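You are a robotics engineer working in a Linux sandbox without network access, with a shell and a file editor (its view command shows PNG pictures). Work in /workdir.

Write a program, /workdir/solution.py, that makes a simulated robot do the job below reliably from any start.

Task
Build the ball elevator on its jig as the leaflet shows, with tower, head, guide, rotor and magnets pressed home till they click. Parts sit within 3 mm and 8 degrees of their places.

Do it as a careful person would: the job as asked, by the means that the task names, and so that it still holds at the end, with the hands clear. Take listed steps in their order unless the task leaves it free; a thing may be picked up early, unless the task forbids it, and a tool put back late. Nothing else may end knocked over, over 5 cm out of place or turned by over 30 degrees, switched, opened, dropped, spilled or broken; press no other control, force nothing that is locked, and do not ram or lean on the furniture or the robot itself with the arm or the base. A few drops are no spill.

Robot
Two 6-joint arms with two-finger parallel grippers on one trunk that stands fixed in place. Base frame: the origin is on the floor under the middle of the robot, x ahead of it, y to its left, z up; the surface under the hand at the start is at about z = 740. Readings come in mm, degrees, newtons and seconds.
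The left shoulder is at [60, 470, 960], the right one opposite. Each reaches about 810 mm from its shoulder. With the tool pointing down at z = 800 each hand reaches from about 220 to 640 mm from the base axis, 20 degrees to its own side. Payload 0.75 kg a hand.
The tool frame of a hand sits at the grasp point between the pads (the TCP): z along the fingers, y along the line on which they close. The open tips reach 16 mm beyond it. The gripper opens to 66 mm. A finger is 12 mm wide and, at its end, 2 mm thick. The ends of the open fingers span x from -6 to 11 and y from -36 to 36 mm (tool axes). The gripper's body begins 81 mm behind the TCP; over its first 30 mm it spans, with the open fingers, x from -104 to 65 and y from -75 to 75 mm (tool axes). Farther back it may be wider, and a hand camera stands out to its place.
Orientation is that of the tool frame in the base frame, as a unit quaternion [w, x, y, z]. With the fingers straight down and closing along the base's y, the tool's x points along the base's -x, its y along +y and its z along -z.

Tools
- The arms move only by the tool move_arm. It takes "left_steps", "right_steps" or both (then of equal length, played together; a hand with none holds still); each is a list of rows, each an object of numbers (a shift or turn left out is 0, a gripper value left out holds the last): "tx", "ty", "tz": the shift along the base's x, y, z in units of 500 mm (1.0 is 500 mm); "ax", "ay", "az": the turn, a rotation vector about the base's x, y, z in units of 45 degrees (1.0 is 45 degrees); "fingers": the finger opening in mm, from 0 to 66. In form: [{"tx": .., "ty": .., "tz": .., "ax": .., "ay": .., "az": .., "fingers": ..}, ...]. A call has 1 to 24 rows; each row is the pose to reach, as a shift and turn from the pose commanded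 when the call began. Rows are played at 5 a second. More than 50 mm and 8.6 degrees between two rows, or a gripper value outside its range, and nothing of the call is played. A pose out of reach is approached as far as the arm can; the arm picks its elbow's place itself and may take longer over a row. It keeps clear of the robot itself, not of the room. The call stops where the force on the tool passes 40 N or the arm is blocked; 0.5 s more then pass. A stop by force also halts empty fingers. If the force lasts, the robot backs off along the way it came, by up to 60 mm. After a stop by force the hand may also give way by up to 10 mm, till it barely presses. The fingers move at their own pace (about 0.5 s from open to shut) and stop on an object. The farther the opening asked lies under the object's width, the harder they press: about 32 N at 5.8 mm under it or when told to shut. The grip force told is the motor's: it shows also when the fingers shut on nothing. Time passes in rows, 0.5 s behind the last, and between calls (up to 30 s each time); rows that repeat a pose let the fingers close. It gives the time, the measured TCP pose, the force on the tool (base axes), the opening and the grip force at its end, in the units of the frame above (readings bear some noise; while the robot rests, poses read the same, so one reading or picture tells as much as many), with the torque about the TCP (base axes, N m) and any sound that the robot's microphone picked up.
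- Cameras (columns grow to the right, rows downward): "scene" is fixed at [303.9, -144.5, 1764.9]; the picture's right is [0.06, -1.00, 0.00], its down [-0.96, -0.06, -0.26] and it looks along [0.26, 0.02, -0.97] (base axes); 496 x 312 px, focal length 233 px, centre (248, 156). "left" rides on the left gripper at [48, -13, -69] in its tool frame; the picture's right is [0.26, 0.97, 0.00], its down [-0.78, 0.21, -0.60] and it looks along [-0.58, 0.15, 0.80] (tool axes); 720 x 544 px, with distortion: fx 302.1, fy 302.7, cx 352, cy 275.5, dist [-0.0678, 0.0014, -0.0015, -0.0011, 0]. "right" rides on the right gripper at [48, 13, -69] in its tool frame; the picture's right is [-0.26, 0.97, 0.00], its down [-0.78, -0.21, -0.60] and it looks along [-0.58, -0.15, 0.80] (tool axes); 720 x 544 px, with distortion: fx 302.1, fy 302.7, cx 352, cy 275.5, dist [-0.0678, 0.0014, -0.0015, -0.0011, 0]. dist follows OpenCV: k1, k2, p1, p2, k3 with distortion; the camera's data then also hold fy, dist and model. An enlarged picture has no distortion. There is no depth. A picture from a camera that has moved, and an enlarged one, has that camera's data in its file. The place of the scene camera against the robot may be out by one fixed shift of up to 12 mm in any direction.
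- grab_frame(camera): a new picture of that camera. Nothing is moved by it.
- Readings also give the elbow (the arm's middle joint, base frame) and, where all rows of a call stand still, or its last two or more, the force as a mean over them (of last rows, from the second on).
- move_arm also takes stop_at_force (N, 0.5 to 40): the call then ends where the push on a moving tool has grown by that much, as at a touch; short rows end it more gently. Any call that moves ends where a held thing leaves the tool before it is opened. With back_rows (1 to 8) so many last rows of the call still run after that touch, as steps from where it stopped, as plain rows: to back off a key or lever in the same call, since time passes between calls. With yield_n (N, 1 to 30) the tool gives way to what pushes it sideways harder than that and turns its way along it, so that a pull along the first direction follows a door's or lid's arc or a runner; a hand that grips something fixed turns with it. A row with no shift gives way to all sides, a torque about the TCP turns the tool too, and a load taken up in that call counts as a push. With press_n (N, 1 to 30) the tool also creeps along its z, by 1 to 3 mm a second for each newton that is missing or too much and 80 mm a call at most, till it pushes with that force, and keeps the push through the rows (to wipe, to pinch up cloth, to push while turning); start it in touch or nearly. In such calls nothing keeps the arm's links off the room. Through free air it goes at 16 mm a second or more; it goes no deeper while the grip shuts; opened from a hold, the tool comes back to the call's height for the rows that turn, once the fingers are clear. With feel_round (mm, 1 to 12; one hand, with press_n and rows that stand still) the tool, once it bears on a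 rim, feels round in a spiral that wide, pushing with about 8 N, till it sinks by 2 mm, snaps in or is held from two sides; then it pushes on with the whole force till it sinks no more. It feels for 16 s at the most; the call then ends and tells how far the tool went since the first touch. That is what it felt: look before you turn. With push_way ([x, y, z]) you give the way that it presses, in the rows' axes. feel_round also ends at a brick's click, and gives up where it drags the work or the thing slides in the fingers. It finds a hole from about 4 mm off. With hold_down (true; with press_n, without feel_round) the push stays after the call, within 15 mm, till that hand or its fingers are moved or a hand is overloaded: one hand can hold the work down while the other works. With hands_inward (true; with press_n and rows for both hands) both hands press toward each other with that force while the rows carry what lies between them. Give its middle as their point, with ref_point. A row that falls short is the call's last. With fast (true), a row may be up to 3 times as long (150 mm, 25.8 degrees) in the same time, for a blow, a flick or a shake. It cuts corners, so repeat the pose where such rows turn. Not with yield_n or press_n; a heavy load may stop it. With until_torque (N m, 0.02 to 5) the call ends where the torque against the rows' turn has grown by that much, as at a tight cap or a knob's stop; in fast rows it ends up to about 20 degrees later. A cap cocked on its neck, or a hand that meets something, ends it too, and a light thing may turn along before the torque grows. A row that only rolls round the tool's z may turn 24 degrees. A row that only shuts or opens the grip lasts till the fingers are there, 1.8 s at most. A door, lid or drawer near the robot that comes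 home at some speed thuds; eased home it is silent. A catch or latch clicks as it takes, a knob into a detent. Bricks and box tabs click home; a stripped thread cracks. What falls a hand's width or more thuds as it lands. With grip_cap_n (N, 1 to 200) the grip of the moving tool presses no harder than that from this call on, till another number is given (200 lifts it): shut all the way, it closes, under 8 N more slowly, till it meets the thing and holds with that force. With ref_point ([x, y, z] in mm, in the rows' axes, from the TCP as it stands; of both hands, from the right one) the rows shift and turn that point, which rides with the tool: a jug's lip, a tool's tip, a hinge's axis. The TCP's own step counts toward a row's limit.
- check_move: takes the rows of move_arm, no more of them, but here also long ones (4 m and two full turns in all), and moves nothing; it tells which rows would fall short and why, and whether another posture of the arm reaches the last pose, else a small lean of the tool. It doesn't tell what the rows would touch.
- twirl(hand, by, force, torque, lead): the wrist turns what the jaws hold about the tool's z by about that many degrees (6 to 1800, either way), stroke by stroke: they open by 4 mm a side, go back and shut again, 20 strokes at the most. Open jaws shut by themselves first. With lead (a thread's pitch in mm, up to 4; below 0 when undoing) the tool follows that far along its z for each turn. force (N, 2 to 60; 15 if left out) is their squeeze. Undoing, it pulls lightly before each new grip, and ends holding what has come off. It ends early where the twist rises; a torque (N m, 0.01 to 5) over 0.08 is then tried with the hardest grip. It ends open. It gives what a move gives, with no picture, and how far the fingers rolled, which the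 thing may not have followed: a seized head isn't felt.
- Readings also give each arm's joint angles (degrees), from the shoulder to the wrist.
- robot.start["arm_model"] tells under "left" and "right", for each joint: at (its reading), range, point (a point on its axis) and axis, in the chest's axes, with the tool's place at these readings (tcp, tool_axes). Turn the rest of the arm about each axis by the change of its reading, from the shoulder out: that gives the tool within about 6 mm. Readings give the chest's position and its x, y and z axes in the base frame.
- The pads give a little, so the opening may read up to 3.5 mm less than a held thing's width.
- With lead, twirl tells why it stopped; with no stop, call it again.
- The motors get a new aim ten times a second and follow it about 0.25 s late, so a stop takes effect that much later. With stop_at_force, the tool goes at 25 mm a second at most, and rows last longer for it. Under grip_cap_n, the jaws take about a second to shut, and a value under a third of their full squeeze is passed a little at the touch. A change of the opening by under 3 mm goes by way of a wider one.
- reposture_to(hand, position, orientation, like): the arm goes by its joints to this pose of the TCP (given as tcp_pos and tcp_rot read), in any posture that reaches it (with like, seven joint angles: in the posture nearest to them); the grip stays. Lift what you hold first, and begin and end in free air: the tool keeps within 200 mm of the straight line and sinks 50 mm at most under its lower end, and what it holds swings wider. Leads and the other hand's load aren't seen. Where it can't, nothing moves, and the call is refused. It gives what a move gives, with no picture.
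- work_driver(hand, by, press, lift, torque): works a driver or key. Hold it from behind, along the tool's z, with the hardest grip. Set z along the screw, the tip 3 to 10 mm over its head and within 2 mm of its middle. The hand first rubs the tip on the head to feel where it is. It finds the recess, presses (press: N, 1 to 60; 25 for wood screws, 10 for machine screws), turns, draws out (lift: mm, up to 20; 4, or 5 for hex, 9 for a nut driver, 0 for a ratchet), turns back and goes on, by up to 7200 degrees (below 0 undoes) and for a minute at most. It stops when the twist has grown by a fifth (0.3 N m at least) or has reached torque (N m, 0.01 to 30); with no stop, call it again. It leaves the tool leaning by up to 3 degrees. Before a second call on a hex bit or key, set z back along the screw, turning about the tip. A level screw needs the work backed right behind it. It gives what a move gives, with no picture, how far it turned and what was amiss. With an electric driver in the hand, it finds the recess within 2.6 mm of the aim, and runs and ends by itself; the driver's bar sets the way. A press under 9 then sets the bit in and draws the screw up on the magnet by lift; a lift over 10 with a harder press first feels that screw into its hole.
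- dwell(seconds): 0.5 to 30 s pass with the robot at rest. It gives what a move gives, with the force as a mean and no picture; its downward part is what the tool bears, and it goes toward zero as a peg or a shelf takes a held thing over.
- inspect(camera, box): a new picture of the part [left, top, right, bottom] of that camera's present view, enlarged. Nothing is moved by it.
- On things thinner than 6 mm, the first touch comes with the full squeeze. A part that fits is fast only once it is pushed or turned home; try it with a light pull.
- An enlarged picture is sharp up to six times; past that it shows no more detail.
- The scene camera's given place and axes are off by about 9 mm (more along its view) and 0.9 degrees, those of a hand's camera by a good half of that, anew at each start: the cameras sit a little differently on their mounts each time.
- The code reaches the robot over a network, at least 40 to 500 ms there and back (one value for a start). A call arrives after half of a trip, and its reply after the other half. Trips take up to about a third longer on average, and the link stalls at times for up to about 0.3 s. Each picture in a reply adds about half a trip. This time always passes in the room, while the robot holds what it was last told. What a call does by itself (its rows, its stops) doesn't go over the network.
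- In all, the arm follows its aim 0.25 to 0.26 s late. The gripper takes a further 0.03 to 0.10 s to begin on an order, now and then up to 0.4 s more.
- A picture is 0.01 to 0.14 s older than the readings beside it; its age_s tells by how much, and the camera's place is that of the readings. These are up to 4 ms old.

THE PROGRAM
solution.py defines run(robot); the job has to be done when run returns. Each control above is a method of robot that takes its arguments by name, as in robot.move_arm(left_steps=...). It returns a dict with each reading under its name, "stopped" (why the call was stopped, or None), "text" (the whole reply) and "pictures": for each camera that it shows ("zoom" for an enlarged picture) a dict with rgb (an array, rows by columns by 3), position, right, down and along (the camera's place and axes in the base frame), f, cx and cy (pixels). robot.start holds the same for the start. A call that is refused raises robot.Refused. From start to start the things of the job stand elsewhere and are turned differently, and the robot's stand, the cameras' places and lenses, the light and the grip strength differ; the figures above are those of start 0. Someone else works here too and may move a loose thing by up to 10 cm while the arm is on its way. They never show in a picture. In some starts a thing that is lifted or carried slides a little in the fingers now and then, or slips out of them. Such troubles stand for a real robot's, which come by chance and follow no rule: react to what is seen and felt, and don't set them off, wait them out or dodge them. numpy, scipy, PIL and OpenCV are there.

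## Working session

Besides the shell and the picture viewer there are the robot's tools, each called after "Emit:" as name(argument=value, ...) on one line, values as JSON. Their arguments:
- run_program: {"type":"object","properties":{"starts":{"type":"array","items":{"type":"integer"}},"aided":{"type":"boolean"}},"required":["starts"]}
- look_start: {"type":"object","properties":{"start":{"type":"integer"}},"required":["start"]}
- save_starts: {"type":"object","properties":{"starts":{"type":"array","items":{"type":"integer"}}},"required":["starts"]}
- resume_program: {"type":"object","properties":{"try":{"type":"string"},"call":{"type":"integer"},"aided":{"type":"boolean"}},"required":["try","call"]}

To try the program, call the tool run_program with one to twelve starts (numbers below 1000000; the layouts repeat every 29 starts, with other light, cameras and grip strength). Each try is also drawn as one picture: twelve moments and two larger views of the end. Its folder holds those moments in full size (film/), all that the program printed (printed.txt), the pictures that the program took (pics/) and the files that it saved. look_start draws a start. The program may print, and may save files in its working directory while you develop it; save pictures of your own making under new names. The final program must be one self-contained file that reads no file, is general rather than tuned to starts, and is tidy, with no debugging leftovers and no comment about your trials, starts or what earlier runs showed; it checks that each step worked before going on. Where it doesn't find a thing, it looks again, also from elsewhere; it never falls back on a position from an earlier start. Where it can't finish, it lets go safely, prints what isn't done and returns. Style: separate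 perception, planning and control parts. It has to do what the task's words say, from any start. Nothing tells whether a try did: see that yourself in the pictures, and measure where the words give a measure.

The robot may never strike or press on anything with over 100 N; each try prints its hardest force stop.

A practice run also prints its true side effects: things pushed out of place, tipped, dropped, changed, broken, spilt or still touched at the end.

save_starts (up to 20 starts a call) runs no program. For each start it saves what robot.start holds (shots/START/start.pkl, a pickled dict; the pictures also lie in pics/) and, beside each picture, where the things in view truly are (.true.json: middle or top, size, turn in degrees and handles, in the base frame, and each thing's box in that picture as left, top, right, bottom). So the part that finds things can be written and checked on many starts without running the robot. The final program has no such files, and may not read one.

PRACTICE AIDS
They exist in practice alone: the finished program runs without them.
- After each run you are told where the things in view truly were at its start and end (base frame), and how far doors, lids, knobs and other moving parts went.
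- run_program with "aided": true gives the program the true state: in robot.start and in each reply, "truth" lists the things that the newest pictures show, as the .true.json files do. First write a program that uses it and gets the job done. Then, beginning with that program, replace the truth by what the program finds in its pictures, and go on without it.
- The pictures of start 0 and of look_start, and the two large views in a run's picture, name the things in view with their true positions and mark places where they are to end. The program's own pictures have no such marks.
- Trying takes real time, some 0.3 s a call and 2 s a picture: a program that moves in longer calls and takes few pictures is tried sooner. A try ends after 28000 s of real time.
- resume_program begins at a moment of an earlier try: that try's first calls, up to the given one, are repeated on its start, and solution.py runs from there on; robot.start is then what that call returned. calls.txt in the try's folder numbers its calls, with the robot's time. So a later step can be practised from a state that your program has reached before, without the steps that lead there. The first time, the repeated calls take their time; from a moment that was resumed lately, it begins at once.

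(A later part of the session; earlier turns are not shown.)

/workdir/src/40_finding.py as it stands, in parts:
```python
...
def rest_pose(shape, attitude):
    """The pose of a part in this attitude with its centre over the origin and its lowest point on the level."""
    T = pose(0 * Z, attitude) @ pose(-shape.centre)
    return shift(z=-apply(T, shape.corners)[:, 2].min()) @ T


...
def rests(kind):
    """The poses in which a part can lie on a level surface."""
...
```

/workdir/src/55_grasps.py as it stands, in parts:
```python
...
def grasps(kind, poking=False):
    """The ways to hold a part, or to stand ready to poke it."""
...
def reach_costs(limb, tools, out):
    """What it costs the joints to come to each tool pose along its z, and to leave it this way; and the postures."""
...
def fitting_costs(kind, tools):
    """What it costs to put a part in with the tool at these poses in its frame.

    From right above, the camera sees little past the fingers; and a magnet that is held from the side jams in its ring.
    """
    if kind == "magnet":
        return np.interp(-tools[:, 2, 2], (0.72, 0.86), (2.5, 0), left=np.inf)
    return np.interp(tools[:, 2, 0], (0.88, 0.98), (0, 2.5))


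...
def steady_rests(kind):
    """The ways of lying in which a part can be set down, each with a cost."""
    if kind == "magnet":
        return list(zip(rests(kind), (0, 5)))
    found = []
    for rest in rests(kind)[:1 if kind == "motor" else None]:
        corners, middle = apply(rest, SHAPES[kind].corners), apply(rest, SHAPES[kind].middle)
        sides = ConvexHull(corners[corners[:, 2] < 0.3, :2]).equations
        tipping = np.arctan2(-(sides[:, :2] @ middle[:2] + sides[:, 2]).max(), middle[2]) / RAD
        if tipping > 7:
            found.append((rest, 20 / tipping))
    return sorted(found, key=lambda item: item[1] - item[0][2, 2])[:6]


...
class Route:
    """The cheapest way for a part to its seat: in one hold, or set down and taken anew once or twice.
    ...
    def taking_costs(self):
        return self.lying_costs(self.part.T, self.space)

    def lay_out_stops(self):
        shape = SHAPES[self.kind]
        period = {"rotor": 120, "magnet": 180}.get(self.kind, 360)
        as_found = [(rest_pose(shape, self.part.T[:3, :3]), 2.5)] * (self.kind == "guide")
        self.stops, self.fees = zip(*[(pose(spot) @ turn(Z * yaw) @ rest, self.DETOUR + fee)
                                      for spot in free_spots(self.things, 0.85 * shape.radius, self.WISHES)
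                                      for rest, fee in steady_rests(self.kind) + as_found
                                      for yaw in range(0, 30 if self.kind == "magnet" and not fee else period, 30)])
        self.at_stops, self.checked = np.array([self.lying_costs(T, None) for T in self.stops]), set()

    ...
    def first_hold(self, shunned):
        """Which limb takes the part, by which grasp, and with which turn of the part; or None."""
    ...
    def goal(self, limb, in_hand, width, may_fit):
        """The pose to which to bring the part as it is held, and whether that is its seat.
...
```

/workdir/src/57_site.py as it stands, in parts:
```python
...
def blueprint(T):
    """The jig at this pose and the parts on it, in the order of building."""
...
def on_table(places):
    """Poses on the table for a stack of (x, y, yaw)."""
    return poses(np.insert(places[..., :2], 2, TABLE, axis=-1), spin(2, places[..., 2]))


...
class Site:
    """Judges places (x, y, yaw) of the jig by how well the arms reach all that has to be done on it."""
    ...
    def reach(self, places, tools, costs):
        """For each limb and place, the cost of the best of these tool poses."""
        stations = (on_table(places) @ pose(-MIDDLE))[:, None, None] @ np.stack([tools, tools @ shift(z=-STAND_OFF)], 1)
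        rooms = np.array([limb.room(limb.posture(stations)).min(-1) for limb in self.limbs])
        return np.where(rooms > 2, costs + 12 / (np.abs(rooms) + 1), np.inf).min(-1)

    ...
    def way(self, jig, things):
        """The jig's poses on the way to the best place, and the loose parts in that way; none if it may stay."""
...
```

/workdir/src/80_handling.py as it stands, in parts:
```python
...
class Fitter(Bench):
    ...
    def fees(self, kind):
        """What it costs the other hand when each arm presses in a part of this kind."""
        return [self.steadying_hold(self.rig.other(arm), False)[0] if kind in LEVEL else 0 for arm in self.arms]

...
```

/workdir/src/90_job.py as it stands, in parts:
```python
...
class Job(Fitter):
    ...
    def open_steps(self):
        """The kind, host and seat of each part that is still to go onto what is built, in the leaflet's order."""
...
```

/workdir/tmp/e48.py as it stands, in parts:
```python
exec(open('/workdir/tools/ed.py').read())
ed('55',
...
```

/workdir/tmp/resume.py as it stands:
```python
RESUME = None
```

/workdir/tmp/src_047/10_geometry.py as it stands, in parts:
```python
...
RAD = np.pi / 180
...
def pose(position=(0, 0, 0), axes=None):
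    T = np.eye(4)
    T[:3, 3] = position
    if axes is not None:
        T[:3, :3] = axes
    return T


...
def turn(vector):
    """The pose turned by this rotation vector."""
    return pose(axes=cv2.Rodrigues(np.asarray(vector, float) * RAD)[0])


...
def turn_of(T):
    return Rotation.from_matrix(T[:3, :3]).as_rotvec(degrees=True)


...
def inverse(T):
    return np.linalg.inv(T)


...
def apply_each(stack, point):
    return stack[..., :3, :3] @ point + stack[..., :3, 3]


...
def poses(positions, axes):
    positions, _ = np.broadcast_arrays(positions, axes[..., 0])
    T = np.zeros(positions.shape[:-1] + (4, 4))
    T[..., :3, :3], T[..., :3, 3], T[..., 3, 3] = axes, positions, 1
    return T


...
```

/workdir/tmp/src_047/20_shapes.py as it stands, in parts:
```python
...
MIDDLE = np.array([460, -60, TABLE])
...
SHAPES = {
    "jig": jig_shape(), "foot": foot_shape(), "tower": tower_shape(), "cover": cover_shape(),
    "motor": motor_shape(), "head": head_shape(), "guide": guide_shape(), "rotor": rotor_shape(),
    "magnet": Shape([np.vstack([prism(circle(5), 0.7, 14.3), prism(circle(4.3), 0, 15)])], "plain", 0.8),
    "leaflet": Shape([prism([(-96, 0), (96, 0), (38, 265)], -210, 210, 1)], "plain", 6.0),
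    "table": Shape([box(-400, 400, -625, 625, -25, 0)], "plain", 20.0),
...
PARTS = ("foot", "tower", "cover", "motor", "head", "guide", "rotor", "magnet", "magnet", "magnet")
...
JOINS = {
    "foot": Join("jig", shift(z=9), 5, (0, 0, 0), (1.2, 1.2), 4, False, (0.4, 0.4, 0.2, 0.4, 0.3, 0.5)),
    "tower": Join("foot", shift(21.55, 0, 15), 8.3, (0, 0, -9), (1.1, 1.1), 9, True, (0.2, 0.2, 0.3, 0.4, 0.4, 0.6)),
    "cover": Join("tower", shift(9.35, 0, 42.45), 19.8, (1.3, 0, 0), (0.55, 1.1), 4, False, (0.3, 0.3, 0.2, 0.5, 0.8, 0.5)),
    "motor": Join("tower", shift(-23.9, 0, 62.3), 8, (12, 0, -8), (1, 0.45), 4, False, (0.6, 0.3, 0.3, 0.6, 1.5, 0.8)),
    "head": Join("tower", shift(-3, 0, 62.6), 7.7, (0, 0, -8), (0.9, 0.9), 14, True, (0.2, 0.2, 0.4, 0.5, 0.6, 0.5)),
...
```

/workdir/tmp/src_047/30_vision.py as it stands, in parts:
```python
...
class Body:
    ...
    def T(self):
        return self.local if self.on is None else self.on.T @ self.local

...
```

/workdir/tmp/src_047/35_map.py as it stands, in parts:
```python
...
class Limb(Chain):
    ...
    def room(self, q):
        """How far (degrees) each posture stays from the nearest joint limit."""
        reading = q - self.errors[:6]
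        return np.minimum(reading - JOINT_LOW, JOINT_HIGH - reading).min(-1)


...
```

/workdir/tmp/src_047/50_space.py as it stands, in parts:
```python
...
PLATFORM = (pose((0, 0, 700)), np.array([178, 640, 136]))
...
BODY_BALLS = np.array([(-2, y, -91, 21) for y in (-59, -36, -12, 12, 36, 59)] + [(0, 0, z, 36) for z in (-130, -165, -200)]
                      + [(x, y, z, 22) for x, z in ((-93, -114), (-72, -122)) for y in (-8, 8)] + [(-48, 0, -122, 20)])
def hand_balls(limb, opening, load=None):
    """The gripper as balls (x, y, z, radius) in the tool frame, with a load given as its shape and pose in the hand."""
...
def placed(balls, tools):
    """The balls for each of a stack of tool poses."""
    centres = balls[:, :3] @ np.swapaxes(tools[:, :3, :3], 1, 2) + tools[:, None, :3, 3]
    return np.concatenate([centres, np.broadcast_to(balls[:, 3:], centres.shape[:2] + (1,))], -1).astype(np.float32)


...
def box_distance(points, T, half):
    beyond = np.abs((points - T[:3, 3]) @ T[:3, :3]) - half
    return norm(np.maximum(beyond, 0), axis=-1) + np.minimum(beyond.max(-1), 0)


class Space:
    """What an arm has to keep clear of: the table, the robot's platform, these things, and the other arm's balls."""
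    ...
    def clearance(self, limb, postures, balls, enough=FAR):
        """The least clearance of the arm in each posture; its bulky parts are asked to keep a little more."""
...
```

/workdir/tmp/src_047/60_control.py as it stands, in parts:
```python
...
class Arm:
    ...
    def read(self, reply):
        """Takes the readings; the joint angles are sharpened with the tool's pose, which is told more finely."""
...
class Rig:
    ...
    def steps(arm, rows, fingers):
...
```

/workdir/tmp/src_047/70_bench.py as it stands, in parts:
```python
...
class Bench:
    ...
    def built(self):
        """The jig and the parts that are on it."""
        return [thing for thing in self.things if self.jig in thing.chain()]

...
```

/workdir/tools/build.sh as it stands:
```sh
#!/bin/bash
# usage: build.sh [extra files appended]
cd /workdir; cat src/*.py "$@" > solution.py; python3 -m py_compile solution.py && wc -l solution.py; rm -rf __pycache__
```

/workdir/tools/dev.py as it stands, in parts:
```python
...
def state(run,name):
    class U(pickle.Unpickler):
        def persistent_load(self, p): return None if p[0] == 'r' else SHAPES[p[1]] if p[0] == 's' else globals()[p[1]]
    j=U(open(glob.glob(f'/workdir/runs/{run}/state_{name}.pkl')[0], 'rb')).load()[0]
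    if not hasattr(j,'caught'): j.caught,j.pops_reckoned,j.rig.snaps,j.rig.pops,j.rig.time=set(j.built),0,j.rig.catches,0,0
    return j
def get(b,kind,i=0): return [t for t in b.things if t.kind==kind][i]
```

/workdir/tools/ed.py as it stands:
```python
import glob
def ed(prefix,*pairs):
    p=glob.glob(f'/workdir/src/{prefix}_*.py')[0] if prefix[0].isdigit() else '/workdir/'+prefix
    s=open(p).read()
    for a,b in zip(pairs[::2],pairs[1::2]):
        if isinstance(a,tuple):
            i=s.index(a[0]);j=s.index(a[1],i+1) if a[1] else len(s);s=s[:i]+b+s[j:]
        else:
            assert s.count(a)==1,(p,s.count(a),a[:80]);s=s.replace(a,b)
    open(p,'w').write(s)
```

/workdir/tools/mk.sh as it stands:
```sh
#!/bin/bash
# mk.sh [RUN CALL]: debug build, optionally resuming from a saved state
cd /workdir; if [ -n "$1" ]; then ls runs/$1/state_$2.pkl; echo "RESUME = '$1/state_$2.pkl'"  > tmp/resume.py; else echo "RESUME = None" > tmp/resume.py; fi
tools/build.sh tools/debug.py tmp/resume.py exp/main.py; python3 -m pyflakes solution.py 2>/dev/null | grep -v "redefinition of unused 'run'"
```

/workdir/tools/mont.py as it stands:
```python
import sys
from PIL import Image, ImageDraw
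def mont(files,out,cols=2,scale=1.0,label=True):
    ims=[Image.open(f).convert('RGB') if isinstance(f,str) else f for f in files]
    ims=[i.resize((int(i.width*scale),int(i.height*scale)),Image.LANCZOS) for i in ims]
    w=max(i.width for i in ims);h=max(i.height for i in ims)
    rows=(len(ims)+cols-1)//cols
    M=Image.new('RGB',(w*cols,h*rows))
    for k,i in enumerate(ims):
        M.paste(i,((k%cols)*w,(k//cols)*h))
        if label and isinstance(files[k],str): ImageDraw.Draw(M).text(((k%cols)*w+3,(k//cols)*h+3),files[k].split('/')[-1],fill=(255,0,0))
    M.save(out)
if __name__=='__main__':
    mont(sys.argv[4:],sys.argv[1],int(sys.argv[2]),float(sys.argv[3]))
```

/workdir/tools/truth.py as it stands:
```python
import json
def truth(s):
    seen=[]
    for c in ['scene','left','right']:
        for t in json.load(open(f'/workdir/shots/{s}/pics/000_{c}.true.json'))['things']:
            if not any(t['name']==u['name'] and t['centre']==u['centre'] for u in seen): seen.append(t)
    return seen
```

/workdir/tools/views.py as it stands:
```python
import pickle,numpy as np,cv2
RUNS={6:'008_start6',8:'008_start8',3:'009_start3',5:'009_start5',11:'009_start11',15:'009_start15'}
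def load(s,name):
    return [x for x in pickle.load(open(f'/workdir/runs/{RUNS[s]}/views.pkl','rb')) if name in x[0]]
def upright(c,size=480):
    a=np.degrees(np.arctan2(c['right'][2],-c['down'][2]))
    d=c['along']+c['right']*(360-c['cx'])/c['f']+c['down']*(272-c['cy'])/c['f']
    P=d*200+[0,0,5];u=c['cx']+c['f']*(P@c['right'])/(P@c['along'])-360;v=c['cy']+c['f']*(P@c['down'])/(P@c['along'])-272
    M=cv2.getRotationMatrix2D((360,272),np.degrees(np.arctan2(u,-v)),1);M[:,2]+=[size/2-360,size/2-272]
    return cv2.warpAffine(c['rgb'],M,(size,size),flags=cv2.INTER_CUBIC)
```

```bash
cd /workdir; export OMP_NUM_THREADS=1; head -14 tmp/m1.txt | cut -c1-120; head -12 tmp/m3.txt | cut -c1-120; cat > tmp/g4.py <<'E'
exec(open('/workdir/tools/dev.py').read())
fitting_costs=lambda k,t:0
H=grasps('magnet');m=H.costs<3;o=np.argsort(np.arctan2(H.tools[m][:,2,0],-H.tools[m][:,2,2]));print((np.arctan2(H.tools[m][:,2,0],-H.tools[m][:,2,2])/RAD)[o].round())
for run,c in (('047_start43',542),('047_start40',687),('047_start33',1279),('047_start41',967),('047_start38',782)):
    j=state(run,c)
    B=blueprint(j.jig.T)[:8] if len(j.built)<8 else j.built[:]
    ro=[b for b in B if b.kind=='rotor'][0];B=[b for b in B if b.kind!='magnet']
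    print(run,j.jig.T[:2,3],turn_of(j.jig.T)[2],[l.errors[:6].round(1) for l in j.limbs])
    things=B+[t for t in j.things if t.kind not in PARTS and t.kind!='jig'];p=get(j,'magnet')
    for pl in range(3):
        r=Route(j.limbs,p,things,ro,turn(Z*120*pl)@JOINS['magnet'].seat)
        for s in (0,1): print(r.seat[:3,3].round(),s,' '.join('%4.1f'%x if np.isfinite(x) else '   -' for x in r.at_seat[s][m][o]))
E
timeout 200 python3 tmp/g4.py
```

```text
4 audit 2 mot 90 z0.0 0.0/0 cov 90 z0.0 0.0/0 foo 90 z0.0 0.0/0 hea 90 z0.0 0.0/0 tow 90 z0.0 0.0/0
4 PICK guide left [-0.5   0.   -0.87] [ 0. -1.  0.] 13.30
12 SET DOWN [269.49   2.27 750.24]
26 PICK guide right [ 0.  0. -1.] [0. 1. 0.] 13.30
45 FED guide [-0.  -0.   1.1 -0.  -0.  -0. ] 3 0
49 audit 3 mot 90 z0.0 0.0/0 cov 90 z0.0 0.0/0 gui 90 z0.0 0.0/0 foo 90 z0.0 0.0/0 hea 90 z0.0 0.0/0 tow 90 z0.0 0.0/0
49 PICK rotor left [ 0.   -0.64 -0.77] [-1.  0.  0.] 15.70
60 STEADY tower 1.55 [-0.64  0.   -0.77] [ 0.  0. 36.]
75 FED rotor [-0.  -0.   0.5 -0.   0.  -0. ] 4 0
82 audit 4 rot 90 z0.0 0.0/0 mot 90 z0.0 0.0/0 cov 90 z0.0 0.0/0 gui 90 z0.0 0.0/0 foo 90 z0.0 0.0/0 hea 90 z0.0 0.0/0 t
Starting a step over: the magnet can't be reached
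82 SETBACK the magnet can't be reached
86 audit 4 rot 90 z0.0 0.0/0 mot 90 z0.0 0.0/0 cov 90 z0.0 0.0/0 gui 90 z0.0 0.0/0 foo 90 z0.0 0.0/0 hea 90 z0.0 0.0/0 t
Starting a step over: the magnet can't be reached
0 PICK magnet left [-0.5   0.   -0.87] [0. 1. 0.] 10
11 STEADY tower 1.41 [-0.87  0.   -0.5 ] [ 0.  0. 36.]
24 FED magnet [ 0.   0.   1.2  0.  -0.   0. ] 5 0
30 audit 5 mot 90 z0.0 0.0/0 rot 90 z0.0 0.0/0 cov 90 z0.0 0.0/0 gui 90 z0.0 0.0/0 foo 90 z0.0 0.0/0 tow 90 z0.0 0.0/0 m
30 PICK magnet left [ 0.17  0.   -0.98] [0. 1. 0.] 10
38 SET DOWN [375. 225. 744.]
Starting a step over: the magnet can't be reached
52 SETBACK the magnet can't be reached
56 audit 5 mot 90 z0.0 0.0/0 rot 90 z0.0 0.0/0 cov 90 z0.0 0.0/0 gui 90 z0.0 0.0/0 foo 90 z0.0 0.0/0 tow 90 z0.0 0.0/0 m
Starting a step over: the magnet can't be reached
56 SETBACK the magnet can't be reached
61 audit 5 mot 90 z0.0 0.0/0 rot 90 z0.0 0.0/0 cov 90 z0.0 0.0/0 gui 90 z0.0 0.0/0 foo 90 z0.0 0.0/0 tow 90 z0.0 0.0/0 m
[-170. -160. -150. -140. -130. -120. -110. -100.  -90.  -80.  -70.  -60.  -50.  -40.  -30.  -20.  -10.    0.   10.   20.   30.   40.   50.   60.   70.   80.   90.  100.  110.  120.  130.  140.  150.
  160.  170.  180.]
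047_start43 [ 359.74 -157.07] -12.298821077146656 [array([ 0.6,  0.1, -0. , -0.6, -0.1,  0.5]), array([-0.5, -0.4,  0.5,  0.3,  1.4,  1. ])]
[ 353. -156.  779.] 0    -    -    -    -    -    -    -    -    -    -    -    -    -    -    -    -    -    -    -    -    -    -  2.3    -    -    -    -    -    -    -    -    -    -    -    -    -
[ 353. -156.  779.] 1    -    -    -    -    -    -    -    -    -    -    -    -    -    -    -    -    -    -    -    -    -    -  1.7  2.9    -    -    -    -    -    -    -    -    -    -    -    -
[ 344. -196.  850.] 0    -    -    -    -    -    -    -    -    -    -    -  3.2  1.9    -    -    -    -    -    -    -  1.8  1.8  1.9  5.0    -    -    -    -    -    -    -    -    -    -    -    -
[ 344. -196.  850.] 1    -    -    -    -    -    -    -    -  3.0  2.2  2.1  1.8  1.7    -    -    -    -    -    -    -  1.6  1.6  1.7  1.9  2.1  3.2    -    -    -    -    -    -    -    -    -    -
[ 362. -116.  850.] 0    -    -    -    -    -    -    -    -  3.2  2.1  2.1  1.9  1.8    -    -    -    -    -    -  1.5  1.5  1.6  1.7  1.9  2.1  3.2    -    -    -    -    -    -    -    -    -    -
[ 362. -116.  850.] 1    -    -    -    -    -    -    -    -  3.0  2.0  1.9  1.8  1.7    -    -    -    -    -    -  1.5  1.5  1.6  1.7  1.8  1.9  3.1    -    -    -    -    -    -    -    -    -    -
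047_start40 [459.89 -41.77] -85.59825291175031 [array([ 0.2,  0. , -0.5,  1.6, -2.3,  3.4]), array([-0.5, -0.1,  0.1, -0.8,  0.7, -5.5])]
[499. -31. 850.] 0    -    -    -    -    -    -    -    -    -    -    -  1.9  1.7  1.6  1.4  1.4  1.4  1.5  1.4  1.4  1.4  1.6  1.7  2.0    -    -    -    -    -    -    -    -    -    -    -    -
[499. -31. 850.] 1    -    -    -    -    -    -    -    -    -    -    -    -    -    -    -    -    -    -    -    -    -    -    -    -    -    -    -    -    -    -    -    -    -    -    -    -
[459. -37. 779.] 0    -    -    -    -    -    -    -    -    -    -  3.8  4.1  1.8  3.5    -    -    -    -    -    -  1.5  1.6  1.8  2.1    -    -    -    -    -    -    -    -    -    -    -    -
[459. -37. 779.] 1    -    -    -    -    -    -    -    -    -    -    -    -    -    -    -    -    -    -    -    -    -    -    -    -    -    -    -    -    -    -    -    -    -    -    -    -
[418. -37. 849.] 0    -    -    -    -    -    -    -    -  3.3  2.1  2.0  1.8  1.7  1.5  1.4  1.3  1.3  1.3  1.3  1.3  1.4  1.5  1.7  1.8  1.9  3.1    -    -    -    -    -    -    -    -    -    -
[418. -37. 849.] 1    -    -    -    -    -    -    -    -  3.1  2.3  2.5    -    -    -    -    -    -    -    -    -    -    -    -    -  2.7  3.6    -    -    -    -    -    -    -    -    -    -
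047_start33 [338.15 -57.49] 107.95507767536716 [array([-1.3, -0.4, -0. ,  4.6, -2.5,  0.3]), array([-0.7, -0.2,  0.1,  0.5, -1.7,  2.5])]
[303. -78. 850.] 0    -    -    -    -    -    -    -    -    -    -    -    -    -    -    -    -    -    -    -    -    -    -    -    -    -    -    -    -    -    -    -    -    -    -    -    -
[303. -78. 850.] 1    -    -    -    -    -    -    -    -  3.5  2.1  2.0  1.8  1.6  1.5  1.4  1.3  1.3  1.3  1.2  1.3  1.4  1.5  1.6  1.8  2.0  3.1    -    -    -    -    -    -    -    -    -    -
[339. -62. 779.] 0    -    -    -    -    -    -    -    -    -    -    -    -    -    -    -    -    -    -    -    -    -    -    -    -    -    -    -    -    -    -    -    -    -    -    -    -
[339. -62. 779.] 1    -    -    -    -    -    -    -    -    -    -    -  4.3  1.7  1.5    -    -    -    -    -    -  1.4  1.5  1.7    -    -    -    -    -    -    -    -    -    -    -    -    -
[380. -50. 849.] 0    -    -    -    -    -    -    -    -    -    -    -    -    -    -    -    -    -    -    -    -    -    -    -    -    -    -    -    -    -    -    -    -    -    -    -    -
[380. -50. 849.] 1    -    -    -    -    -    -    -    -    -  2.2  2.0  1.8  1.7  1.5  1.4  1.3  1.3  1.4  1.3  1.3  1.4  1.5  1.6  1.8  2.0  3.3    -    -    -    -    -    -    -    -    -    -
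047_start41 [438.98 -77.39] -85.60436606169033 [array([ 1.4,  0.3, -0.1, -2.8,  0.3,  2.9]), array([ 0.1, -0.3,  0.4, -1. ,  1.2,  3.7])]
[478. -66. 850.] 0    -    -    -    -    -    -    -    -    -    -    -  1.9  1.7  1.6  1.4  1.4  1.4  1.5  1.4  1.4  1.4  1.6  1.7  2.2    -    -    -    -    -    -    -    -    -    -    -    -
[478. -66. 850.] 1    -    -    -    -    -    -    -    -    -    -    -    -    -    -    -    -    -    -    -    -    -    -    -    -    -    -    -    -    -    -    -    -    -    -    -    -
[438. -72. 779.] 0    -    -    -    -    -    -    -    -    -    -  3.8  2.5  1.8  1.6    -    -    -    -    -  1.5  1.5  1.6  1.8  2.2    -    -    -    -    -    -    -    -    -    -    -    -
[438. -72. 779.] 1    -    -    -    -    -    -    -    -    -    -  4.0    -    -    -    -    -    -    -    -    -    -    -    -    -    -    -    -    -    -    -    -    -    -    -    -    -
[397. -75. 850.] 0    -    -    -    -    -    -    -    -    -  2.2  2.1  1.8  1.7  1.5  1.4  1.3  1.3  1.3  1.3  1.3  1.4  1.5  1.7  1.8  1.9  3.2    -    -    -    -    -    -    -    -    -    -
[397. -75. 850.] 1    -    -    -    -    -    -    -    -  3.0  2.1  2.1  2.2    -    -    -    -    -    -    -    -    -    -    -  2.5  2.4  3.1    -    -    -    -    -    -    -    -    -    -
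047_start38 [458.19 -19.54] -90.17487641749447 [array([ 0.7,  0.1, -0.2, -0.1, -1.3,  3.5]), array([-1.3, -0.2,  0.2,  1.5,  1.5, -0.3])]
[498. -11. 849.] 0    -    -    -    -    -    -    -    -    -    -  3.7  1.9  1.7  1.6  1.4  1.4  1.4  1.5  1.4  1.4  1.4  1.6  1.7  1.9    -    -    -    -    -    -    -    -    -    -    -    -
[498. -11. 849.] 1    -    -    -    -    -    -    -    -    -    -    -    -    -    -    -    -    -    -    -    -    -    -    -    -    -    -    -    -    -    -    -    -    -    -    -    -
[456. -14. 779.] 0    -    -    -    -    -    -    -    -    -    -  3.7  2.1  1.7  1.6    -    -    -    -    -  2.4  1.5  1.6  1.7  2.1    -    -    -    -    -    -    -    -    -    -    -    -
[456. -14. 779.] 1    -    -    -    -    -    -    -    -    -    -    -    -    -    -    -    -    -    -    -    -    -    -    -    -    -    -    -    -    -    -    -    -    -    -    -    -
[416. -13. 850.] 0    -    -    -    -    -    -    -    -  3.1  2.1  2.0  1.8  1.7  1.5  1.4  1.3  1.3  1.3  1.3  1.3  1.4  1.5  1.7  1.8  1.9  3.1    -    -    -    -    -    -    -    -    -    -
[416. -13. 850.] 1    -    -    -    -    -    -    -    -  3.3  2.6    -    -    -    -    -    -    -    -    -    -    -    -    -    -    -  3.8    -    -    -    -    -    -    -    -    -    -
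```

```bash
cd /workdir; export OMP_NUM_THREADS=1; python3 - <<'E'
exec(open('/workdir/tools/ed.py').read())
ed('55','(0.72, 0.86), (2.5, 0), left=np.inf)','(0.3, 0.64, 0.76, 0.86), (30, 10, 2, 0))')
E
cat > tmp/g5.py <<'E'
exec(open('/workdir/tools/dev.py').read())
for run,c in (('047_start40',687),('047_start33',1279),('047_start41',967),('047_start38',782)):
    j=state(run,c);kind,host,seat=j.open_steps()[0];p=[t for t in j.things if t.kind=='magnet' and t not in j.built][0]
    f=j.fees(kind);r=Route(j.limbs,p,j.lying,host,seat,f);t=r.taking_costs()
    print(run,f,p.T[:3,2:].T,r.at_seat.min(1),t.min(1),np.isfinite(t).sum(1));h=r.first_hold(0);print(h[:2] if h else h)
    if r.stops: print([(T[:3,3].round(),np.isfinite(a).sum(1)) for T,a in zip(r.stops,r.at_stops) if T[2,2]>.9])
E
timeout 100 python3 tmp/g5.py & SHOW="   route" timeout 40 python3 tools/mock.py 047_start40 628 2>&1 | grep -v "audit\|STEADY" | head -30| cut -c1-150; wait
```

```text
047_start40 [np.float64(1.407711190766069), np.float64(7.352186786323092)] [[  0.07   1.    -0.  ]
 [519.3  111.49 745.09]] [ 2.71 37.39] [1.2 inf] [50  0]
   route magnet 23.56 2.09 21.47 best [1.2 inf] [ 2.71 37.39]
(np.int64(0), np.int64(30))
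[(array([285.,   0., 740.]), array([10, 10])), (array([345.,   0., 740.]), array([10, 10])), (array([ 375., -225.,  744.]), array([ 0, 10])), (array([375., 225., 744.]), array([10,  0]))]
047_start33 [np.float64(7.122222211618441), np.float64(1.9135737086058966)] [[  -0.86    0.51    0.  ]
 [ 379.88 -230.21  749.14]] [ inf 3.16] [ inf 0.91] [ 0 54]
   route magnet 3.69 2.76 13.37 best [ inf 0.91] [ inf 3.16]
(np.int64(1), np.int64(31))
[(array([285.,  45., 740.]), array([10, 10])), (array([ 375., -225.,  744.]), array([ 0, 10])), (array([375., 225., 744.]), array([10,  0])), (array([435.,   0., 740.]), array([9, 9]))]
047_start41 [np.float64(1.3891419784856258), np.float64(7.385144888729462)] [[  0.5    0.86  -0.  ]
 [400.7  217.1  749.1 ]] [2.75  inf] [0.91  inf] [54  0]
   route magnet 3.51 1.98 21.53 best [0.91  inf] [2.75  inf]
(np.int64(0), np.int64(30))
[(array([315.,   0., 740.]), array([10, 10])), (array([ 405., -255.,  744.]), array([ 0, 10])), (array([405., 225., 744.]), array([11,  0])), (array([420.,  45., 740.]), array([10,  7]))]
047_start38 [np.float64(1.403995306579151), np.float64(7.305896316418021)] [[ -0.07   1.    -0.  ]
 [412.22  89.27 745.13]] [2.88  inf] [0.96  inf] [48  0]
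   route magnet 24.63 2.92 21.72 best [0.96  inf] [2.88  inf]
(np.int64(0), np.int64(6))
[(array([285.,   0., 740.]), array([11, 10])), (array([345.,  45., 740.]), array([11, 10])), (array([ 375., -225.,  744.]), array([ 0, 10])), (array([375., 225., 744.]), array([11,  0]))]
0    route magnet 3.64 0.73 2.92 best [0.68  inf] [2.92  inf]
0 PICK magnet left [-0.5   0.   -0.87] [0. 1. 0.] 10
24 FED magnet [ 0.   0.   1.2  0.  -0.   0. ] 5 0
30    route magnet 23.56 2.09 21.47 best [1.2 inf] [ 2.68 37.31]
30 PICK magnet left [ 0.87  0.   -0.5 ] [0. 1. 0.] 10
38 SET DOWN [371.25 218.5  749.03]
52    route magnet 3.88 2.99 12.92 best [0.93  inf] [ 2.68 37.31]
52 PICK magnet left [ 0.77  0.   -0.64] [0. 1. 0.] 10
60 SET DOWN [375. 225. 744.]
74    route magnet 3.19 0.50 2.68 best [0.5 inf] [ 2.68 37.31]
74 PICK magnet left [-0.17  0.   -0.98] [0. 1. 0.] 10
98 FED magnet [-0.   0.   1.2  0.   0.   0. ] 6 0
104    route magnet 3.36 0.59 2.77 best [0.59 1.94] [2.76  inf]
104 PICK magnet left [-0.17  0.   -0.98] [0. 1. 0.] 10
128 FED magnet [-0.  -0.   1.2  0.  -0.   0. ] 7 0
[]
```

```bash
cd /workdir; export OMP_NUM_THREADS=1; python3 - <<'E'
exec(open('/workdir/tools/ed.py').read())
ed('55','''    """The ways of lying in which a part can be set down, each with a cost."""
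''','''    """The ways of lying in which a part can be set down, each with a cost. A magnet that leans a little rights itself."""
''',
'''        return list(zip(rests(kind), (0, 5)))
''','''        return [(rest_pose(SHAPES[kind], turn(Y * lean)[:3, :3]), fee) for lean, fee in ((0, 0), (11, 1), (21, 4), (90, 5))]
''',
'''        period = {"rotor": 120, "magnet": 180}.get(self.kind, 360)
''','''        yaws = range(0, 120 if self.kind == "rotor" else 360, 40 if self.kind == "magnet" else 30)
''',
'''for yaw in range(0, 30 if self.kind == "magnet" and not fee else period, 30)])''','''for yaw in yaws[:1 if self.kind == "magnet" and not fee else None]])''')
E
cat > tmp/g5.py <<'E'
exec(open('/workdir/tools/dev.py').read())
for run,c in (('047_start40',687),('047_start33',1279),('047_start41',967),('047_start38',782)):
    j=state(run,c);kind,host,seat=j.open_steps()[0];p=[t for t in j.things if t.kind=='magnet' and t not in j.built][0]
    t0=time.time();f=j.fees(kind);r=Route(j.limbs,p,j.lying,host,seat,f);t=r.taking_costs()
    H=r.holds;ang=(np.arctan2(H.tools[:,2,0],-H.tools[:,2,2])/RAD).round();m=H.costs<3
    print(run,p.T[:3,2:].T.ravel(),sorted(ang[m&np.isfinite(t).any(0)].tolist()));h=r.first_hold(0);print(h[0],ang[h[1]],time.time()-t0)
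    print(' standing',[sorted(ang[m&np.isfinite(a).any(0)].tolist()) for T,a in zip(r.stops,r.at_stops) if T[2,2]>.999][0])
    g,fin=r.goal(j.limbs[h[0]],inverse(H.tools[h[1]]),9,True);print(' goal',g[:3,3],np.arccos(g[2,2])/RAD,fin,time.time()-t0)
E
timeout 150 python3 tmp/g5.py
```

```text
047_start40 [  0.07   1.    -0.   519.3  111.49 745.09] [-120.0, -110.0, -100.0, -90.0, -80.0, -70.0, -60.0, 60.0, 70.0, 80.0, 90.0, 100.0, 110.0, 120.0]
   route magnet 2.97 2.09 21.47 best [1.2 inf] [ 2.71 37.39]
0 -60.0 7.212970733642578
 standing [-50.0, -40.0, -30.0, -20.0, -10.0, 0.0, 10.0, 20.0, 30.0, 40.0]
 goal [373.9  224.08 744.83] 10.999999999999993 False 7.616048336029053
047_start33 [  -0.86    0.51    0.    379.88 -230.21  749.14] [-130.0, -120.0, -110.0, -100.0, -90.0, -80.0, -70.0, -60.0, -50.0, 50.0, 60.0, 70.0, 80.0, 90.0, 100.0, 110.0, 120.0, 130.0]
   route magnet 3.69 2.76 13.37 best [ inf 0.91] [ inf 3.16]
1 -50.0 6.568632364273071
 standing [-50.0, -40.0, -30.0, -20.0, -10.0, 0.0, 10.0, 20.0, 30.0, 40.0]
 goal [ 375. -225.  744.] 0.0 False 7.039912700653076
047_start41 [  0.5    0.86  -0.   400.7  217.1  749.1 ] [-130.0, -120.0, -110.0, -100.0, -90.0, -80.0, -70.0, -60.0, -50.0, 50.0, 60.0, 70.0, 80.0, 90.0, 100.0, 110.0, 120.0, 130.0]
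   route magnet 3.51 1.98 21.53 best [0.91  inf] [2.75  inf]
0 -60.0 6.047080755233765
 standing [-50.0, -40.0, -30.0, -20.0, -10.0, 0.0, 10.0, 20.0, 30.0, 40.0]
 goal [405. 225. 744.] 0.0 False 6.416906118392944
047_start38 [ -0.07   1.    -0.   412.22  89.27 745.13] [-120.0, -110.0, -100.0, -90.0, -80.0, 60.0, 70.0, 80.0, 90.0, 100.0, 110.0, 120.0]
   route magnet 2.46 1.37 inf best [0.96  inf] [2.88  inf]
0 -80.0 5.956760406494141
 standing [-60.0, -50.0, -40.0, -30.0, -20.0, -10.0, 0.0, 10.0, 20.0, 30.0, 40.0]
 goal [372.94 223.27 745.55] 21.0 False 6.176254510879517
```

```bash
cd /workdir; export OMP_NUM_THREADS=1; (timeout 80 python3 tools/mock.py 047_start40 628 > tmp/m3.txt 2>&1 & timeout 80 python3 tools/mock.py 047_start43 $(ls runs/047_start43/state_* | sed 's/.*state_//; s/.pkl//' | sort -n | sed -n 2p) > tmp/m1.txt 2>&1; wait); for i in 3 1; do grep -v "^[0-9]* audit\|STEADY" tmp/m$i.txt | tail -32| cut -c1-100; echo; done; grep -n "LIMIT" tools/debug.py; sed -i 's/LIMIT *= *\[2700, *2900\]/LIMIT=[2700,2600]/' tools/debug.py; tools/mk.sh; rm -rf tmp/src_048; cp -r src tmp/src_048; python3 tools/final.py tmp/tidy.py
```

```text
0 PICK magnet left [-0.5   0.   -0.87] [0. 1. 0.] 10
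24 FED magnet [ 0.   0.   1.2  0.  -0.   0. ] 5 0
30 PICK magnet left [ 0.87  0.   -0.5 ] [0. 1. 0.] 10
38 SET DOWN [373.9  224.08 744.83]
52 PICK magnet left [-0.17  0.   -0.98] [0. 1. 0.] 10
76 FED magnet [-0.   0.   1.2  0.   0.   0. ] 6 0
82 PICK magnet left [-0.17  0.   -0.98] [0. 1. 0.] 10
106 FED magnet [-0.  -0.   1.2  0.  -0.   0. ] 7 0
[]

95 PICK cover right [ 0.77  0.   -0.64] [0. 1. 0.] 25.90
123 FED cover [-0.  -0.  -5.2  0.  -0.   0. ] 1 0
128 PICK motor right [ 0.17  0.   -0.98] [0. 1. 0.] 16.00
150 FED motor [-0.  -0.  -4.9 -0.  -0.  -0. ] 1 0
155 PICK head left [ 0.77  0.   -0.64] [0. 1. 0.] 40.15
163 SET DOWN [459.08   1.55 751.42]
177 PICK head right [ 0.64  0.   -0.77] [0. 1. 0.] 40.15
196 FED head [-0.  -0.   0.8  0.  -0.  -0. ] 2 0
201 PICK guide left [-0.5   0.   -0.87] [ 0. -1.  0.] 13.30
209 SET DOWN [269.49   2.26 750.22]
223 PICK guide right [ 0.  0. -1.] [0. 1. 0.] 13.30
242 FED guide [-0.  -0.   1.1 -0.  -0.  -0. ] 3 0
246 PICK rotor left [ 0.09 -0.15 -0.98] [-0.87 -0.5   0.  ] 15.70
254 SET DOWN [363.2 195.  744. ]
268 PICK rotor left [ 0.   -0.87 -0.5 ] [1. 0. 0.] 15.70
294 FED rotor [-0.  -0.   0.5 -0.   0.  -0. ] 4 0
Starting a step over: the magnet can't be reached
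301 SETBACK the magnet can't be reached
Starting a step over: the magnet can't be reached
305 SETBACK the magnet can't be reached
Starting a step over: the magnet can't be reached
310 SETBACK the magnet can't be reached
Starting a step over: the magnet can't be reached
315 SETBACK the magnet can't be reached
Starting a step over: the magnet can't be reached
320 SETBACK the magnet can't be reached
Starting a step over: the magnet can't be reached
325 SETBACK the magnet can't be reached
Starting a step over: the magnet can't be reached
330 SETBACK the magnet can't be reached
Starting a step over: the magnet can't be reached
335 SETBACK the magnet can't be reached

3:LIMIT = [2700, 2900]   # robot seconds, real seconds
6:_signal.signal(_signal.SIGVTALRM, _halt); _signal.setitimer(_signal.ITIMER_VIRTUAL, 90, 5); _resource.setrlimit(_resource.RLIMIT_CPU, (900, 900)); _W0 = _time.time()
26:            if _STATE['t'] > LIMIT[0] or _time.time() - _W0 > LIMIT[1]: raise Halt('limit')
3265 solution.py
unused local calibrate {'support'}
unused: {'run'} set()
3168 lines; longest 143
```

```bash
cd /workdir; export OMP_NUM_THREADS=1; grep "SLIDE" tmp/m1.txt; cat > tmp/g6.py <<'E'
exec(open('/workdir/tools/dev.py').read())
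j=state('047_start43',542)
h=get(j,'head');mo=get(j,'motor')
for k,host in (('guide',h),('rotor',mo)):
    p=get(j,k);p.local=p.seat=JOINS[k].seat;p.on=host
kind,host,seat=j.open_steps()[0];f=j.fees(kind);print(f,j.jig.T[:2,3])
for p in [t for t in j.things if t.kind=='magnet']:
    r=Route(j.limbs,p,j.lying,host,seat,f);t=r.taking_costs()
    H=r.holds;ang=(np.arctan2(H.tools[:,2,0],-H.tools[:,2,2])/RAD).round();m=H.costs<3
    print(p.T[:3,2:].T.ravel(),[sorted(ang[m&np.isfinite(x)].tolist()) for x in t],[sorted(ang[m&np.isfinite(x)].tolist()) for x in r.at_seat],r.at_seat.min(1));hh=r.first_hold(0);print(hh and (hh[0],ang[hh[1]]))
E
timeout 150 python3 tmp/g6.py
```

```text
0 SLIDE JIG right [ 340. -155.] -11.79 21
[np.float64(1.5564619641092579), np.float64(inf)] [ 359.74 -157.07]
[  0.     0.     1.   580.78 266.35 740.07] [[-50.0, -40.0, -30.0, -20.0, -10.0, 0.0, 10.0, 20.0, 30.0, 40.0], []] [[50.0], []] [13.71   inf]
   route magnet 1.10 0.60 inf best [0.6 inf] [13.71   inf]
(np.int64(0), np.float64(-10.0))
[  0.     0.     1.   358.47 -60.71 740.08] [[-50.0, -40.0, -30.0, -20.0, -10.0, 10.0, 20.0, 30.0, 40.0], [-50.0, -40.0, -30.0, -20.0, -10.0, 0.0, 10.0, 20.0, 30.0, 40.0]] [[50.0], []] [13.71   inf]
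   route magnet 1.21 0.70 inf best [0.7  0.61] [13.71   inf]
(np.int64(0), np.float64(-20.0))
[  0.     0.     1.   326.57 -70.   740.13] [[-50.0, -40.0, -30.0, -20.0, -10.0, 10.0, 20.0, 30.0, 40.0], [-50.0, -40.0, -30.0, -20.0, -10.0, 0.0, 10.0, 20.0, 30.0, 40.0]] [[50.0], []] [13.71   inf]
   route magnet 1.11 0.54 inf best [0.68 0.54] [13.71   inf]
(np.int64(1), np.float64(-10.0))
```

```bash
cd /workdir; export OMP_NUM_THREADS=1; cat > tmp/g7.py <<'E'
exec(open('/workdir/tools/dev.py').read())
j=state('047_start43',542);S=Site(j.limbs)
for pl in ([340,-155,-11.8],[360,-157,-12.3],[440,-70,-85],[400,-100,-50]):
    pl=np.array([pl],float);print(pl,S.costs(pl),S.reach(pl,*S.steadying).ravel(),[S.reach(pl,*s).ravel().round(1) for s in S.steps[6:]])
pl=np.array([[340,-155,-11.8]]);tools,costs=S.steps[7];W=(on_table(pl)@pose(-MIDDLE))[0]@tools
for s,l in enumerate(j.limbs):
    c,q=reach_costs(l,W,(on_table(pl)[0])[:3,0]*-1);ok=(l.room(q)[:,[0,2]].min(1)>2)&(costs<5)
    for i in np.flatnonzero(ok): print(s,costs[i].round(1),c[i],q[i,0].round(),l.room(q[i]).round(),Space([]).clearance(l,q[i],hand_balls(l,16),8))
B=blueprint(on_table(pl)[0])
for l in j.limbs:
    tools,costs=S.steadying;W=(on_table(pl)@pose(-MIDDLE))[0]@tools;c,q=reach_costs(l,W,0*Z);ok=np.isfinite(c);print([(W[i,:3,2].round(1).tolist(),float(c[i].round(1)),float(Space(B[:2]+B[3:8]).clearance(l,q[i],hand_balls(l,48),8).min().round(1))) for i in np.flatnonzero(ok)][:8])
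E
timeout 150 python3 tmp/g7.py; grep -h "SLIDE JIG" runs/04[67]_*/log.txt | cut -c1-80
```

```text
[[ 340.  -155.   -11.8]] [10.85] [ inf 0.81] [array([1. , 0.8]), array([1.8, 1.3]), array([1.5, 1.3]), array([1.2, 1.2])]
[[ 360.  -157.   -12.3]] [11.42] [ inf 0.92] [array([1. , 0.7]), array([2. , 1.1]), array([1.6, 1.1]), array([1.1, 1.1])]
[[440. -70. -85.]] [8.75] [ inf 0.62] [array([0.8, 1.3]), array([ 1. , 22.6]), array([ 0.8, 19.5]), array([0.9, inf])]
[[ 400. -100.  -50.]] [9.28] [ inf 0.72] [array([0.9, 0.8]), array([1. , 2.9]), array([1., 1.]), array([0.8, 1.3])]
0 2.2 0.399456023120881 [ 78.  59.  66. -79.  35. -39.] [11. 13. 15. 12. 13.] [-43.24 -51.45 -57.63 -54.99 -74.68]
0 0.4 0.5304284197421401 [ 80.  62.  63. -87.  45. 149.] [ 7.  9. 12.  8. 10.] [-23.51 -22.25 -23.63 -26.64 -38.79]
0 2.2 0.3803745731998431 [ 77.  58.  67. -79.  35. 140.] [12. 14. 16. 13. 14.] [  3.63   3.46 -14.12  -3.43 -18.41]
1 2.2 0.3213731157439594 [ 74.  34. 116. -70.  54. -37.] [20. 19. 15. 18. 15.] [-44.26 -53.26 -48.7  -56.01 -77.62]
1 2.2 0.31710597197443613 [ 75.  44.  98. -54.  74. -74.] [20. 18. 15. 18. 15.] [-43.24 -51.45 -57.63 -54.99 -74.68]
1 0.4 0.4864912665503311 [ 80.  44. 113. -81.  72. 157.] [13. 13.  8. 12.  9.] [-39.17 -46.17 -35.75 -46.88 -51.14]
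1 0.3 0.39006200670819086 [ 77.  39. 115. -77.  63. 150.] [17. 16. 11. 16. 12.] [-17.89 -19.73 -20.83 -25.74 -28.75]
1 2.2 0.30901093729008605 [ 74.  34. 116. -70.  54. 141.] [21. 19. 16. 19. 15.] [  6.46   7.03 -14.2   -0.95 -14.71]
1 0.4 0.45418035943494556 [ 80.  49. 103. -72.  80. 121.] [15. 13.  9. 13. 10.] [-47.82 -44.26 -44.86 -47.82 -58.18]
1 0.4 0.3719562444143531 [ 77.  46. 101. -63.  76. 113.] [17. 16. 12. 16. 13.] [-23.51 -22.25 -19.3  -26.64 -38.79]
1 2.2 0.30679289671866783 [ 74.  44.  98. -55.  74. 105.] [20. 19. 16. 19. 16.] [  3.63   3.46  -9.24  -3.43 -18.41]
1 2.2 0.32809409741261275 [  74.   32.  130. -105.   50.   17.] [20. 19. 14. 19. 14.] [-44.85 -54.64 -57.63 -56.6  -79.11]
[]
[([-0.6, 0.1, -0.8], 0.3, 4.0), ([-0.7, 0.2, -0.6], 0.5, 4.699999809265137), ([-0.7, 0.2, -0.6], 0.5, 4.300000190734863), ([-0.6, 0.1, -0.8], 0.3, 4.0), ([-0.6, 0.1, -0.8], 0.3, 3.0), ([-0.7, 0.2, -0.6], 0.5, 3.0), ([-0.7, 0.2, -0.6], 0.5, 3.0)]
 173   363   53 SLIDE JIG left [464.56 -34.51] -81.04 20
 208   428   58 SLIDE JIG left [463.98 -34.46] -78.16 20
 243   492   64 SLIDE JIG left [463.43 -34.44] -76.40 20
 280   558   68 SLIDE JIG right [465.93 -34.06] -73.13 19
 316   612   72 SLIDE JIG right [440. -20.] -87.73 21
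 355   679   76 SLIDE JIG right [460. -35.] -87.21 21
 391   735   81 SLIDE JIG right [460. -35.] -93.19 21
 170   355   49 SLIDE JIG right [420. -80.] -83.66 21
 175   360   57 SLIDE JIG right [460.54 -44.35] -86.89 17
 172   383   58 SLIDE JIG right [360. -50.] 79.44 21
 170   366   53 SLIDE JIG right [ 360. -110.] -54.26 21
 208   430   57 SLIDE JIG right [ 360. -110.] -56.48 21
 173   385   57 SLIDE JIG right [420. -35.] -92.80 21
 180   390   54 SLIDE JIG left [465.52  37.53] 61.80 16
 214   451   59 SLIDE JIG left [460.  25.] 93.43 21
 168   333   56 SLIDE JIG right [460.  -5.] -94.64 21
 200   396   61 SLIDE JIG right [440. -20.] -91.49 21
 232   449   65 SLIDE JIG right [440.  -5.] -86.62 21
 267   507   70 SLIDE JIG left [440.  -5.] -86.62 21
 169   394   52 SLIDE JIG right [ 360. -125.] 142.34 21
 172   330   51 SLIDE JIG left [465.49  37.64] 61.79 16
 210   390   55 SLIDE JIG left [440.  40.] 86.88 21
 175   349   52 SLIDE JIG right [440. -95.] -82.27 21
 175   356   59 SLIDE JIG right [460. -65.] -85.01 21
 173   410   55 SLIDE JIG right [460.  -5.] -94.59 21
 204   475   60 SLIDE JIG right [460. -35.] -91.29 21
 238   541   65 SLIDE JIG right [460. -35.] -89.61 21
 272   612   70 SLIDE JIG right [460. -20.] -88.81 21
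 168   319   49 SLIDE JIG right [420. -80.] -83.59 21
 174   347   53 SLIDE JIG right [460.51 -44.11] -86.79 17
 201   433   60 SLIDE JIG right [440. -80.] -85.13 21
 173   325   68 SLIDE JIG right [ 340. -155.] -11.79 21
```

```bash
cd /workdir; export OMP_NUM_THREADS=1; python3 - <<'E'
exec(open('/workdir/tools/ed.py').read())
ed('57','''        return np.where(rooms > 2, costs''','''        doubtful = (rooms > 2).any(0) & (apply_each(stations[:, :, 1], -200 * Z)[..., 0] < 280)
        body = placed(BODY_BALLS, stations[doubtful].reshape(-1, 4, 4)).reshape(-1, 2 * len(BODY_BALLS), 4)
        rooms[:, doubtful] *= (box_distance(body[..., :3], *PLATFORM) - 1.3 * body[..., 3]).min(1) > 15
        return np.where(rooms > 2, costs''',
'''the cost of the best of these tool poses."""''','''the cost of the best of these tool poses that keeps off the robot's platform."""')
E
grep -n "def apply_each" -A3 src/10_geometry.py; cat > tmp/g8.py <<'E'
exec(open('/workdir/tools/dev.py').read())
for r in sys.argv[1:]:
    c=sorted(int(f.split('_')[-1][:-4]) for f in glob.glob(f'/workdir/runs/{r}/state_*'))[1]
    j=state(r,c);t=time.time();S=Site(j.limbs);path,bl=S.way(j.jig,j.lying);pl=np.r_[path[-1][:2,3],turn_of(path[-1])[2]] if len(path) else np.r_[j.jig.T[:2,3],turn_of(j.jig.T)[2]]
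    print(r,j.jig.T[:2,3].round(),turn_of(j.jig.T)[2].round(),len(path),pl.round(),[b.kind for b in bl],S.costs(pl[None]),'%.1fs'%(time.time()-t),end=' ')
    B=blueprint(on_table(pl[None])[0]);F=[t for t in j.things if t.kind not in PARTS and t.kind!='jig'];j.jig=B[0];o=[]
    for n in range(7,11):
        j.things=B[:n]+F;rt=Route(j.limbs,B[n],j.things,B[n].on,B[n].local,j.fees(B[n].kind));o.append(rt.at_seat.min().round(1).item())
    print(o,flush=True)
E
timeout 150 python3 tmp/g8.py 047_start{43,33,34} & timeout 150 python3 tmp/g8.py 047_start{35,37,29}; wait
```

```text
62:def apply_each(stack, point):
63-    return stack[..., :3, :3] @ point + stack[..., :3, 3]
64-
65-
047_start43 [ 449. -148.] 8.0 21 [440. -95.  98.] [] [9.11] 7.8s [2.4, 2.9, 2.8, 2.8]
047_start35 [542.  31.] 2.0 21 [440.  40.  82.] [] [8.92] 5.9s [2.3, 2.9, 2.7, 2.7]
047_start33 [339. -57.] 108.0 0 [339. -57. 108.] [] [9.44] 4.4s [2.7, 3.3, 3.1, 3.1]
047_start37 [562. -89.] -5.0 21 [440. -35. -85.] [] [9.03] 5.6s [2.3, 2.8, 2.6, 2.7]
047_start29 [ 368. -130.] -178.0 21 [ 360. -125.  142.] [] [8.8] 3.6s [2.4, 3.1, 3.0, 2.9]
047_start34 [460.  14.] -80.0 0 [460.  14. -80.] [] [10.23] 5.5s [2.4, 2.9, 2.8, 2.8]
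  File "<stdin>", line 6
    '''the cost of the best of these tool poses."""''','''the cost of the best of these tool poses that keeps off the robot's platform."""')
                                                       ^
SyntaxError: unterminated triple-quoted string literal (detected at line 6)
```

```bash
cd /workdir; export OMP_NUM_THREADS=1; python3 - <<'E'
exec(open('/workdir/tools/ed.py').read())
ed('57','''        return np.where(rooms > 2, costs''','''        doubtful = (rooms > 2).any(0) & (apply_each(stations[:, :, 1], -200 * Z)[..., 0] < 280)
        body = placed(BODY_BALLS, stations[doubtful].reshape(-1, 4, 4)).reshape(-1, 2 * len(BODY_BALLS), 4)
        rooms[:, doubtful] *= (box_distance(body[..., :3], *PLATFORM) - 1.3 * body[..., 3]).min(1) > 15
        return np.where(rooms > 2, costs''',
"the cost of the best of these tool poses.","the cost of the best of these tool poses that keeps off the robot's platform.")
E
timeout 150 python3 tmp/g8.py 047_start{43,33,36} 046_start{1,3} & timeout 150 python3 tmp/g8.py 047_start{38,39,46} 046_start{15,16}; wait; sed -i 's/LIMIT = \[2700, 2900\]/LIMIT = [2700, 2600]/' tools/debug.py; tools/mk.sh; rm -rf tmp/src_048; cp -r src tmp/src_048
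```

```text
047_start38 [528.  12.] -165.0 21 [460.  -5. -95.] [] [9.89] 7.9s [2.3, 2.9, 2.7, 2.8]
047_start43 [ 449. -148.] 8.0 21 [440. -95.  98.] [] [9.11] 11.0s [2.4, 2.9, 2.8, 2.8]
047_start39 [469. -79.] -154.0 21 [420. -80. -84.] [] [8.21] 4.3s [2.3, 2.8, 2.6, 2.7]
047_start33 [339. -57.] 108.0 0 [339. -57. 108.] [] [9.44] 5.4s [2.7, 3.3, 3.1, 3.1]
047_start46 [474.  -5.] -90.0 0 [474.  -5. -90.] [] [10.53] 7.7s [2.3, 2.9, 2.7, 2.8]
047_start36 [ 605. -116.] -12.0 21 [440. -95. -82.] [] [8.69] 5.6s [2.3, 2.9, 2.7, 2.7]
046_start15 [462.  20.] -100.0 0 [ 462.   20. -100.] [] [10.67] 5.1s [2.3, 2.9, 2.7, 2.8]
046_start1 [551. -25.] -21.0 21 [460. -35. -91.] [] [9.48] 5.6s [2.3, 2.9, 2.7, 2.8]
046_start16 [479.  -2.] -90.0 0 [479.  -2. -90.] [] [10.9] 4.2s [2.3, 2.9, 2.7, 2.8]
046_start3 [526.   4.] -133.0 21 [440. -20. -93.] [] [9.02] 5.9s [2.3, 2.8, 2.6, 2.7]
3268 solution.py
```

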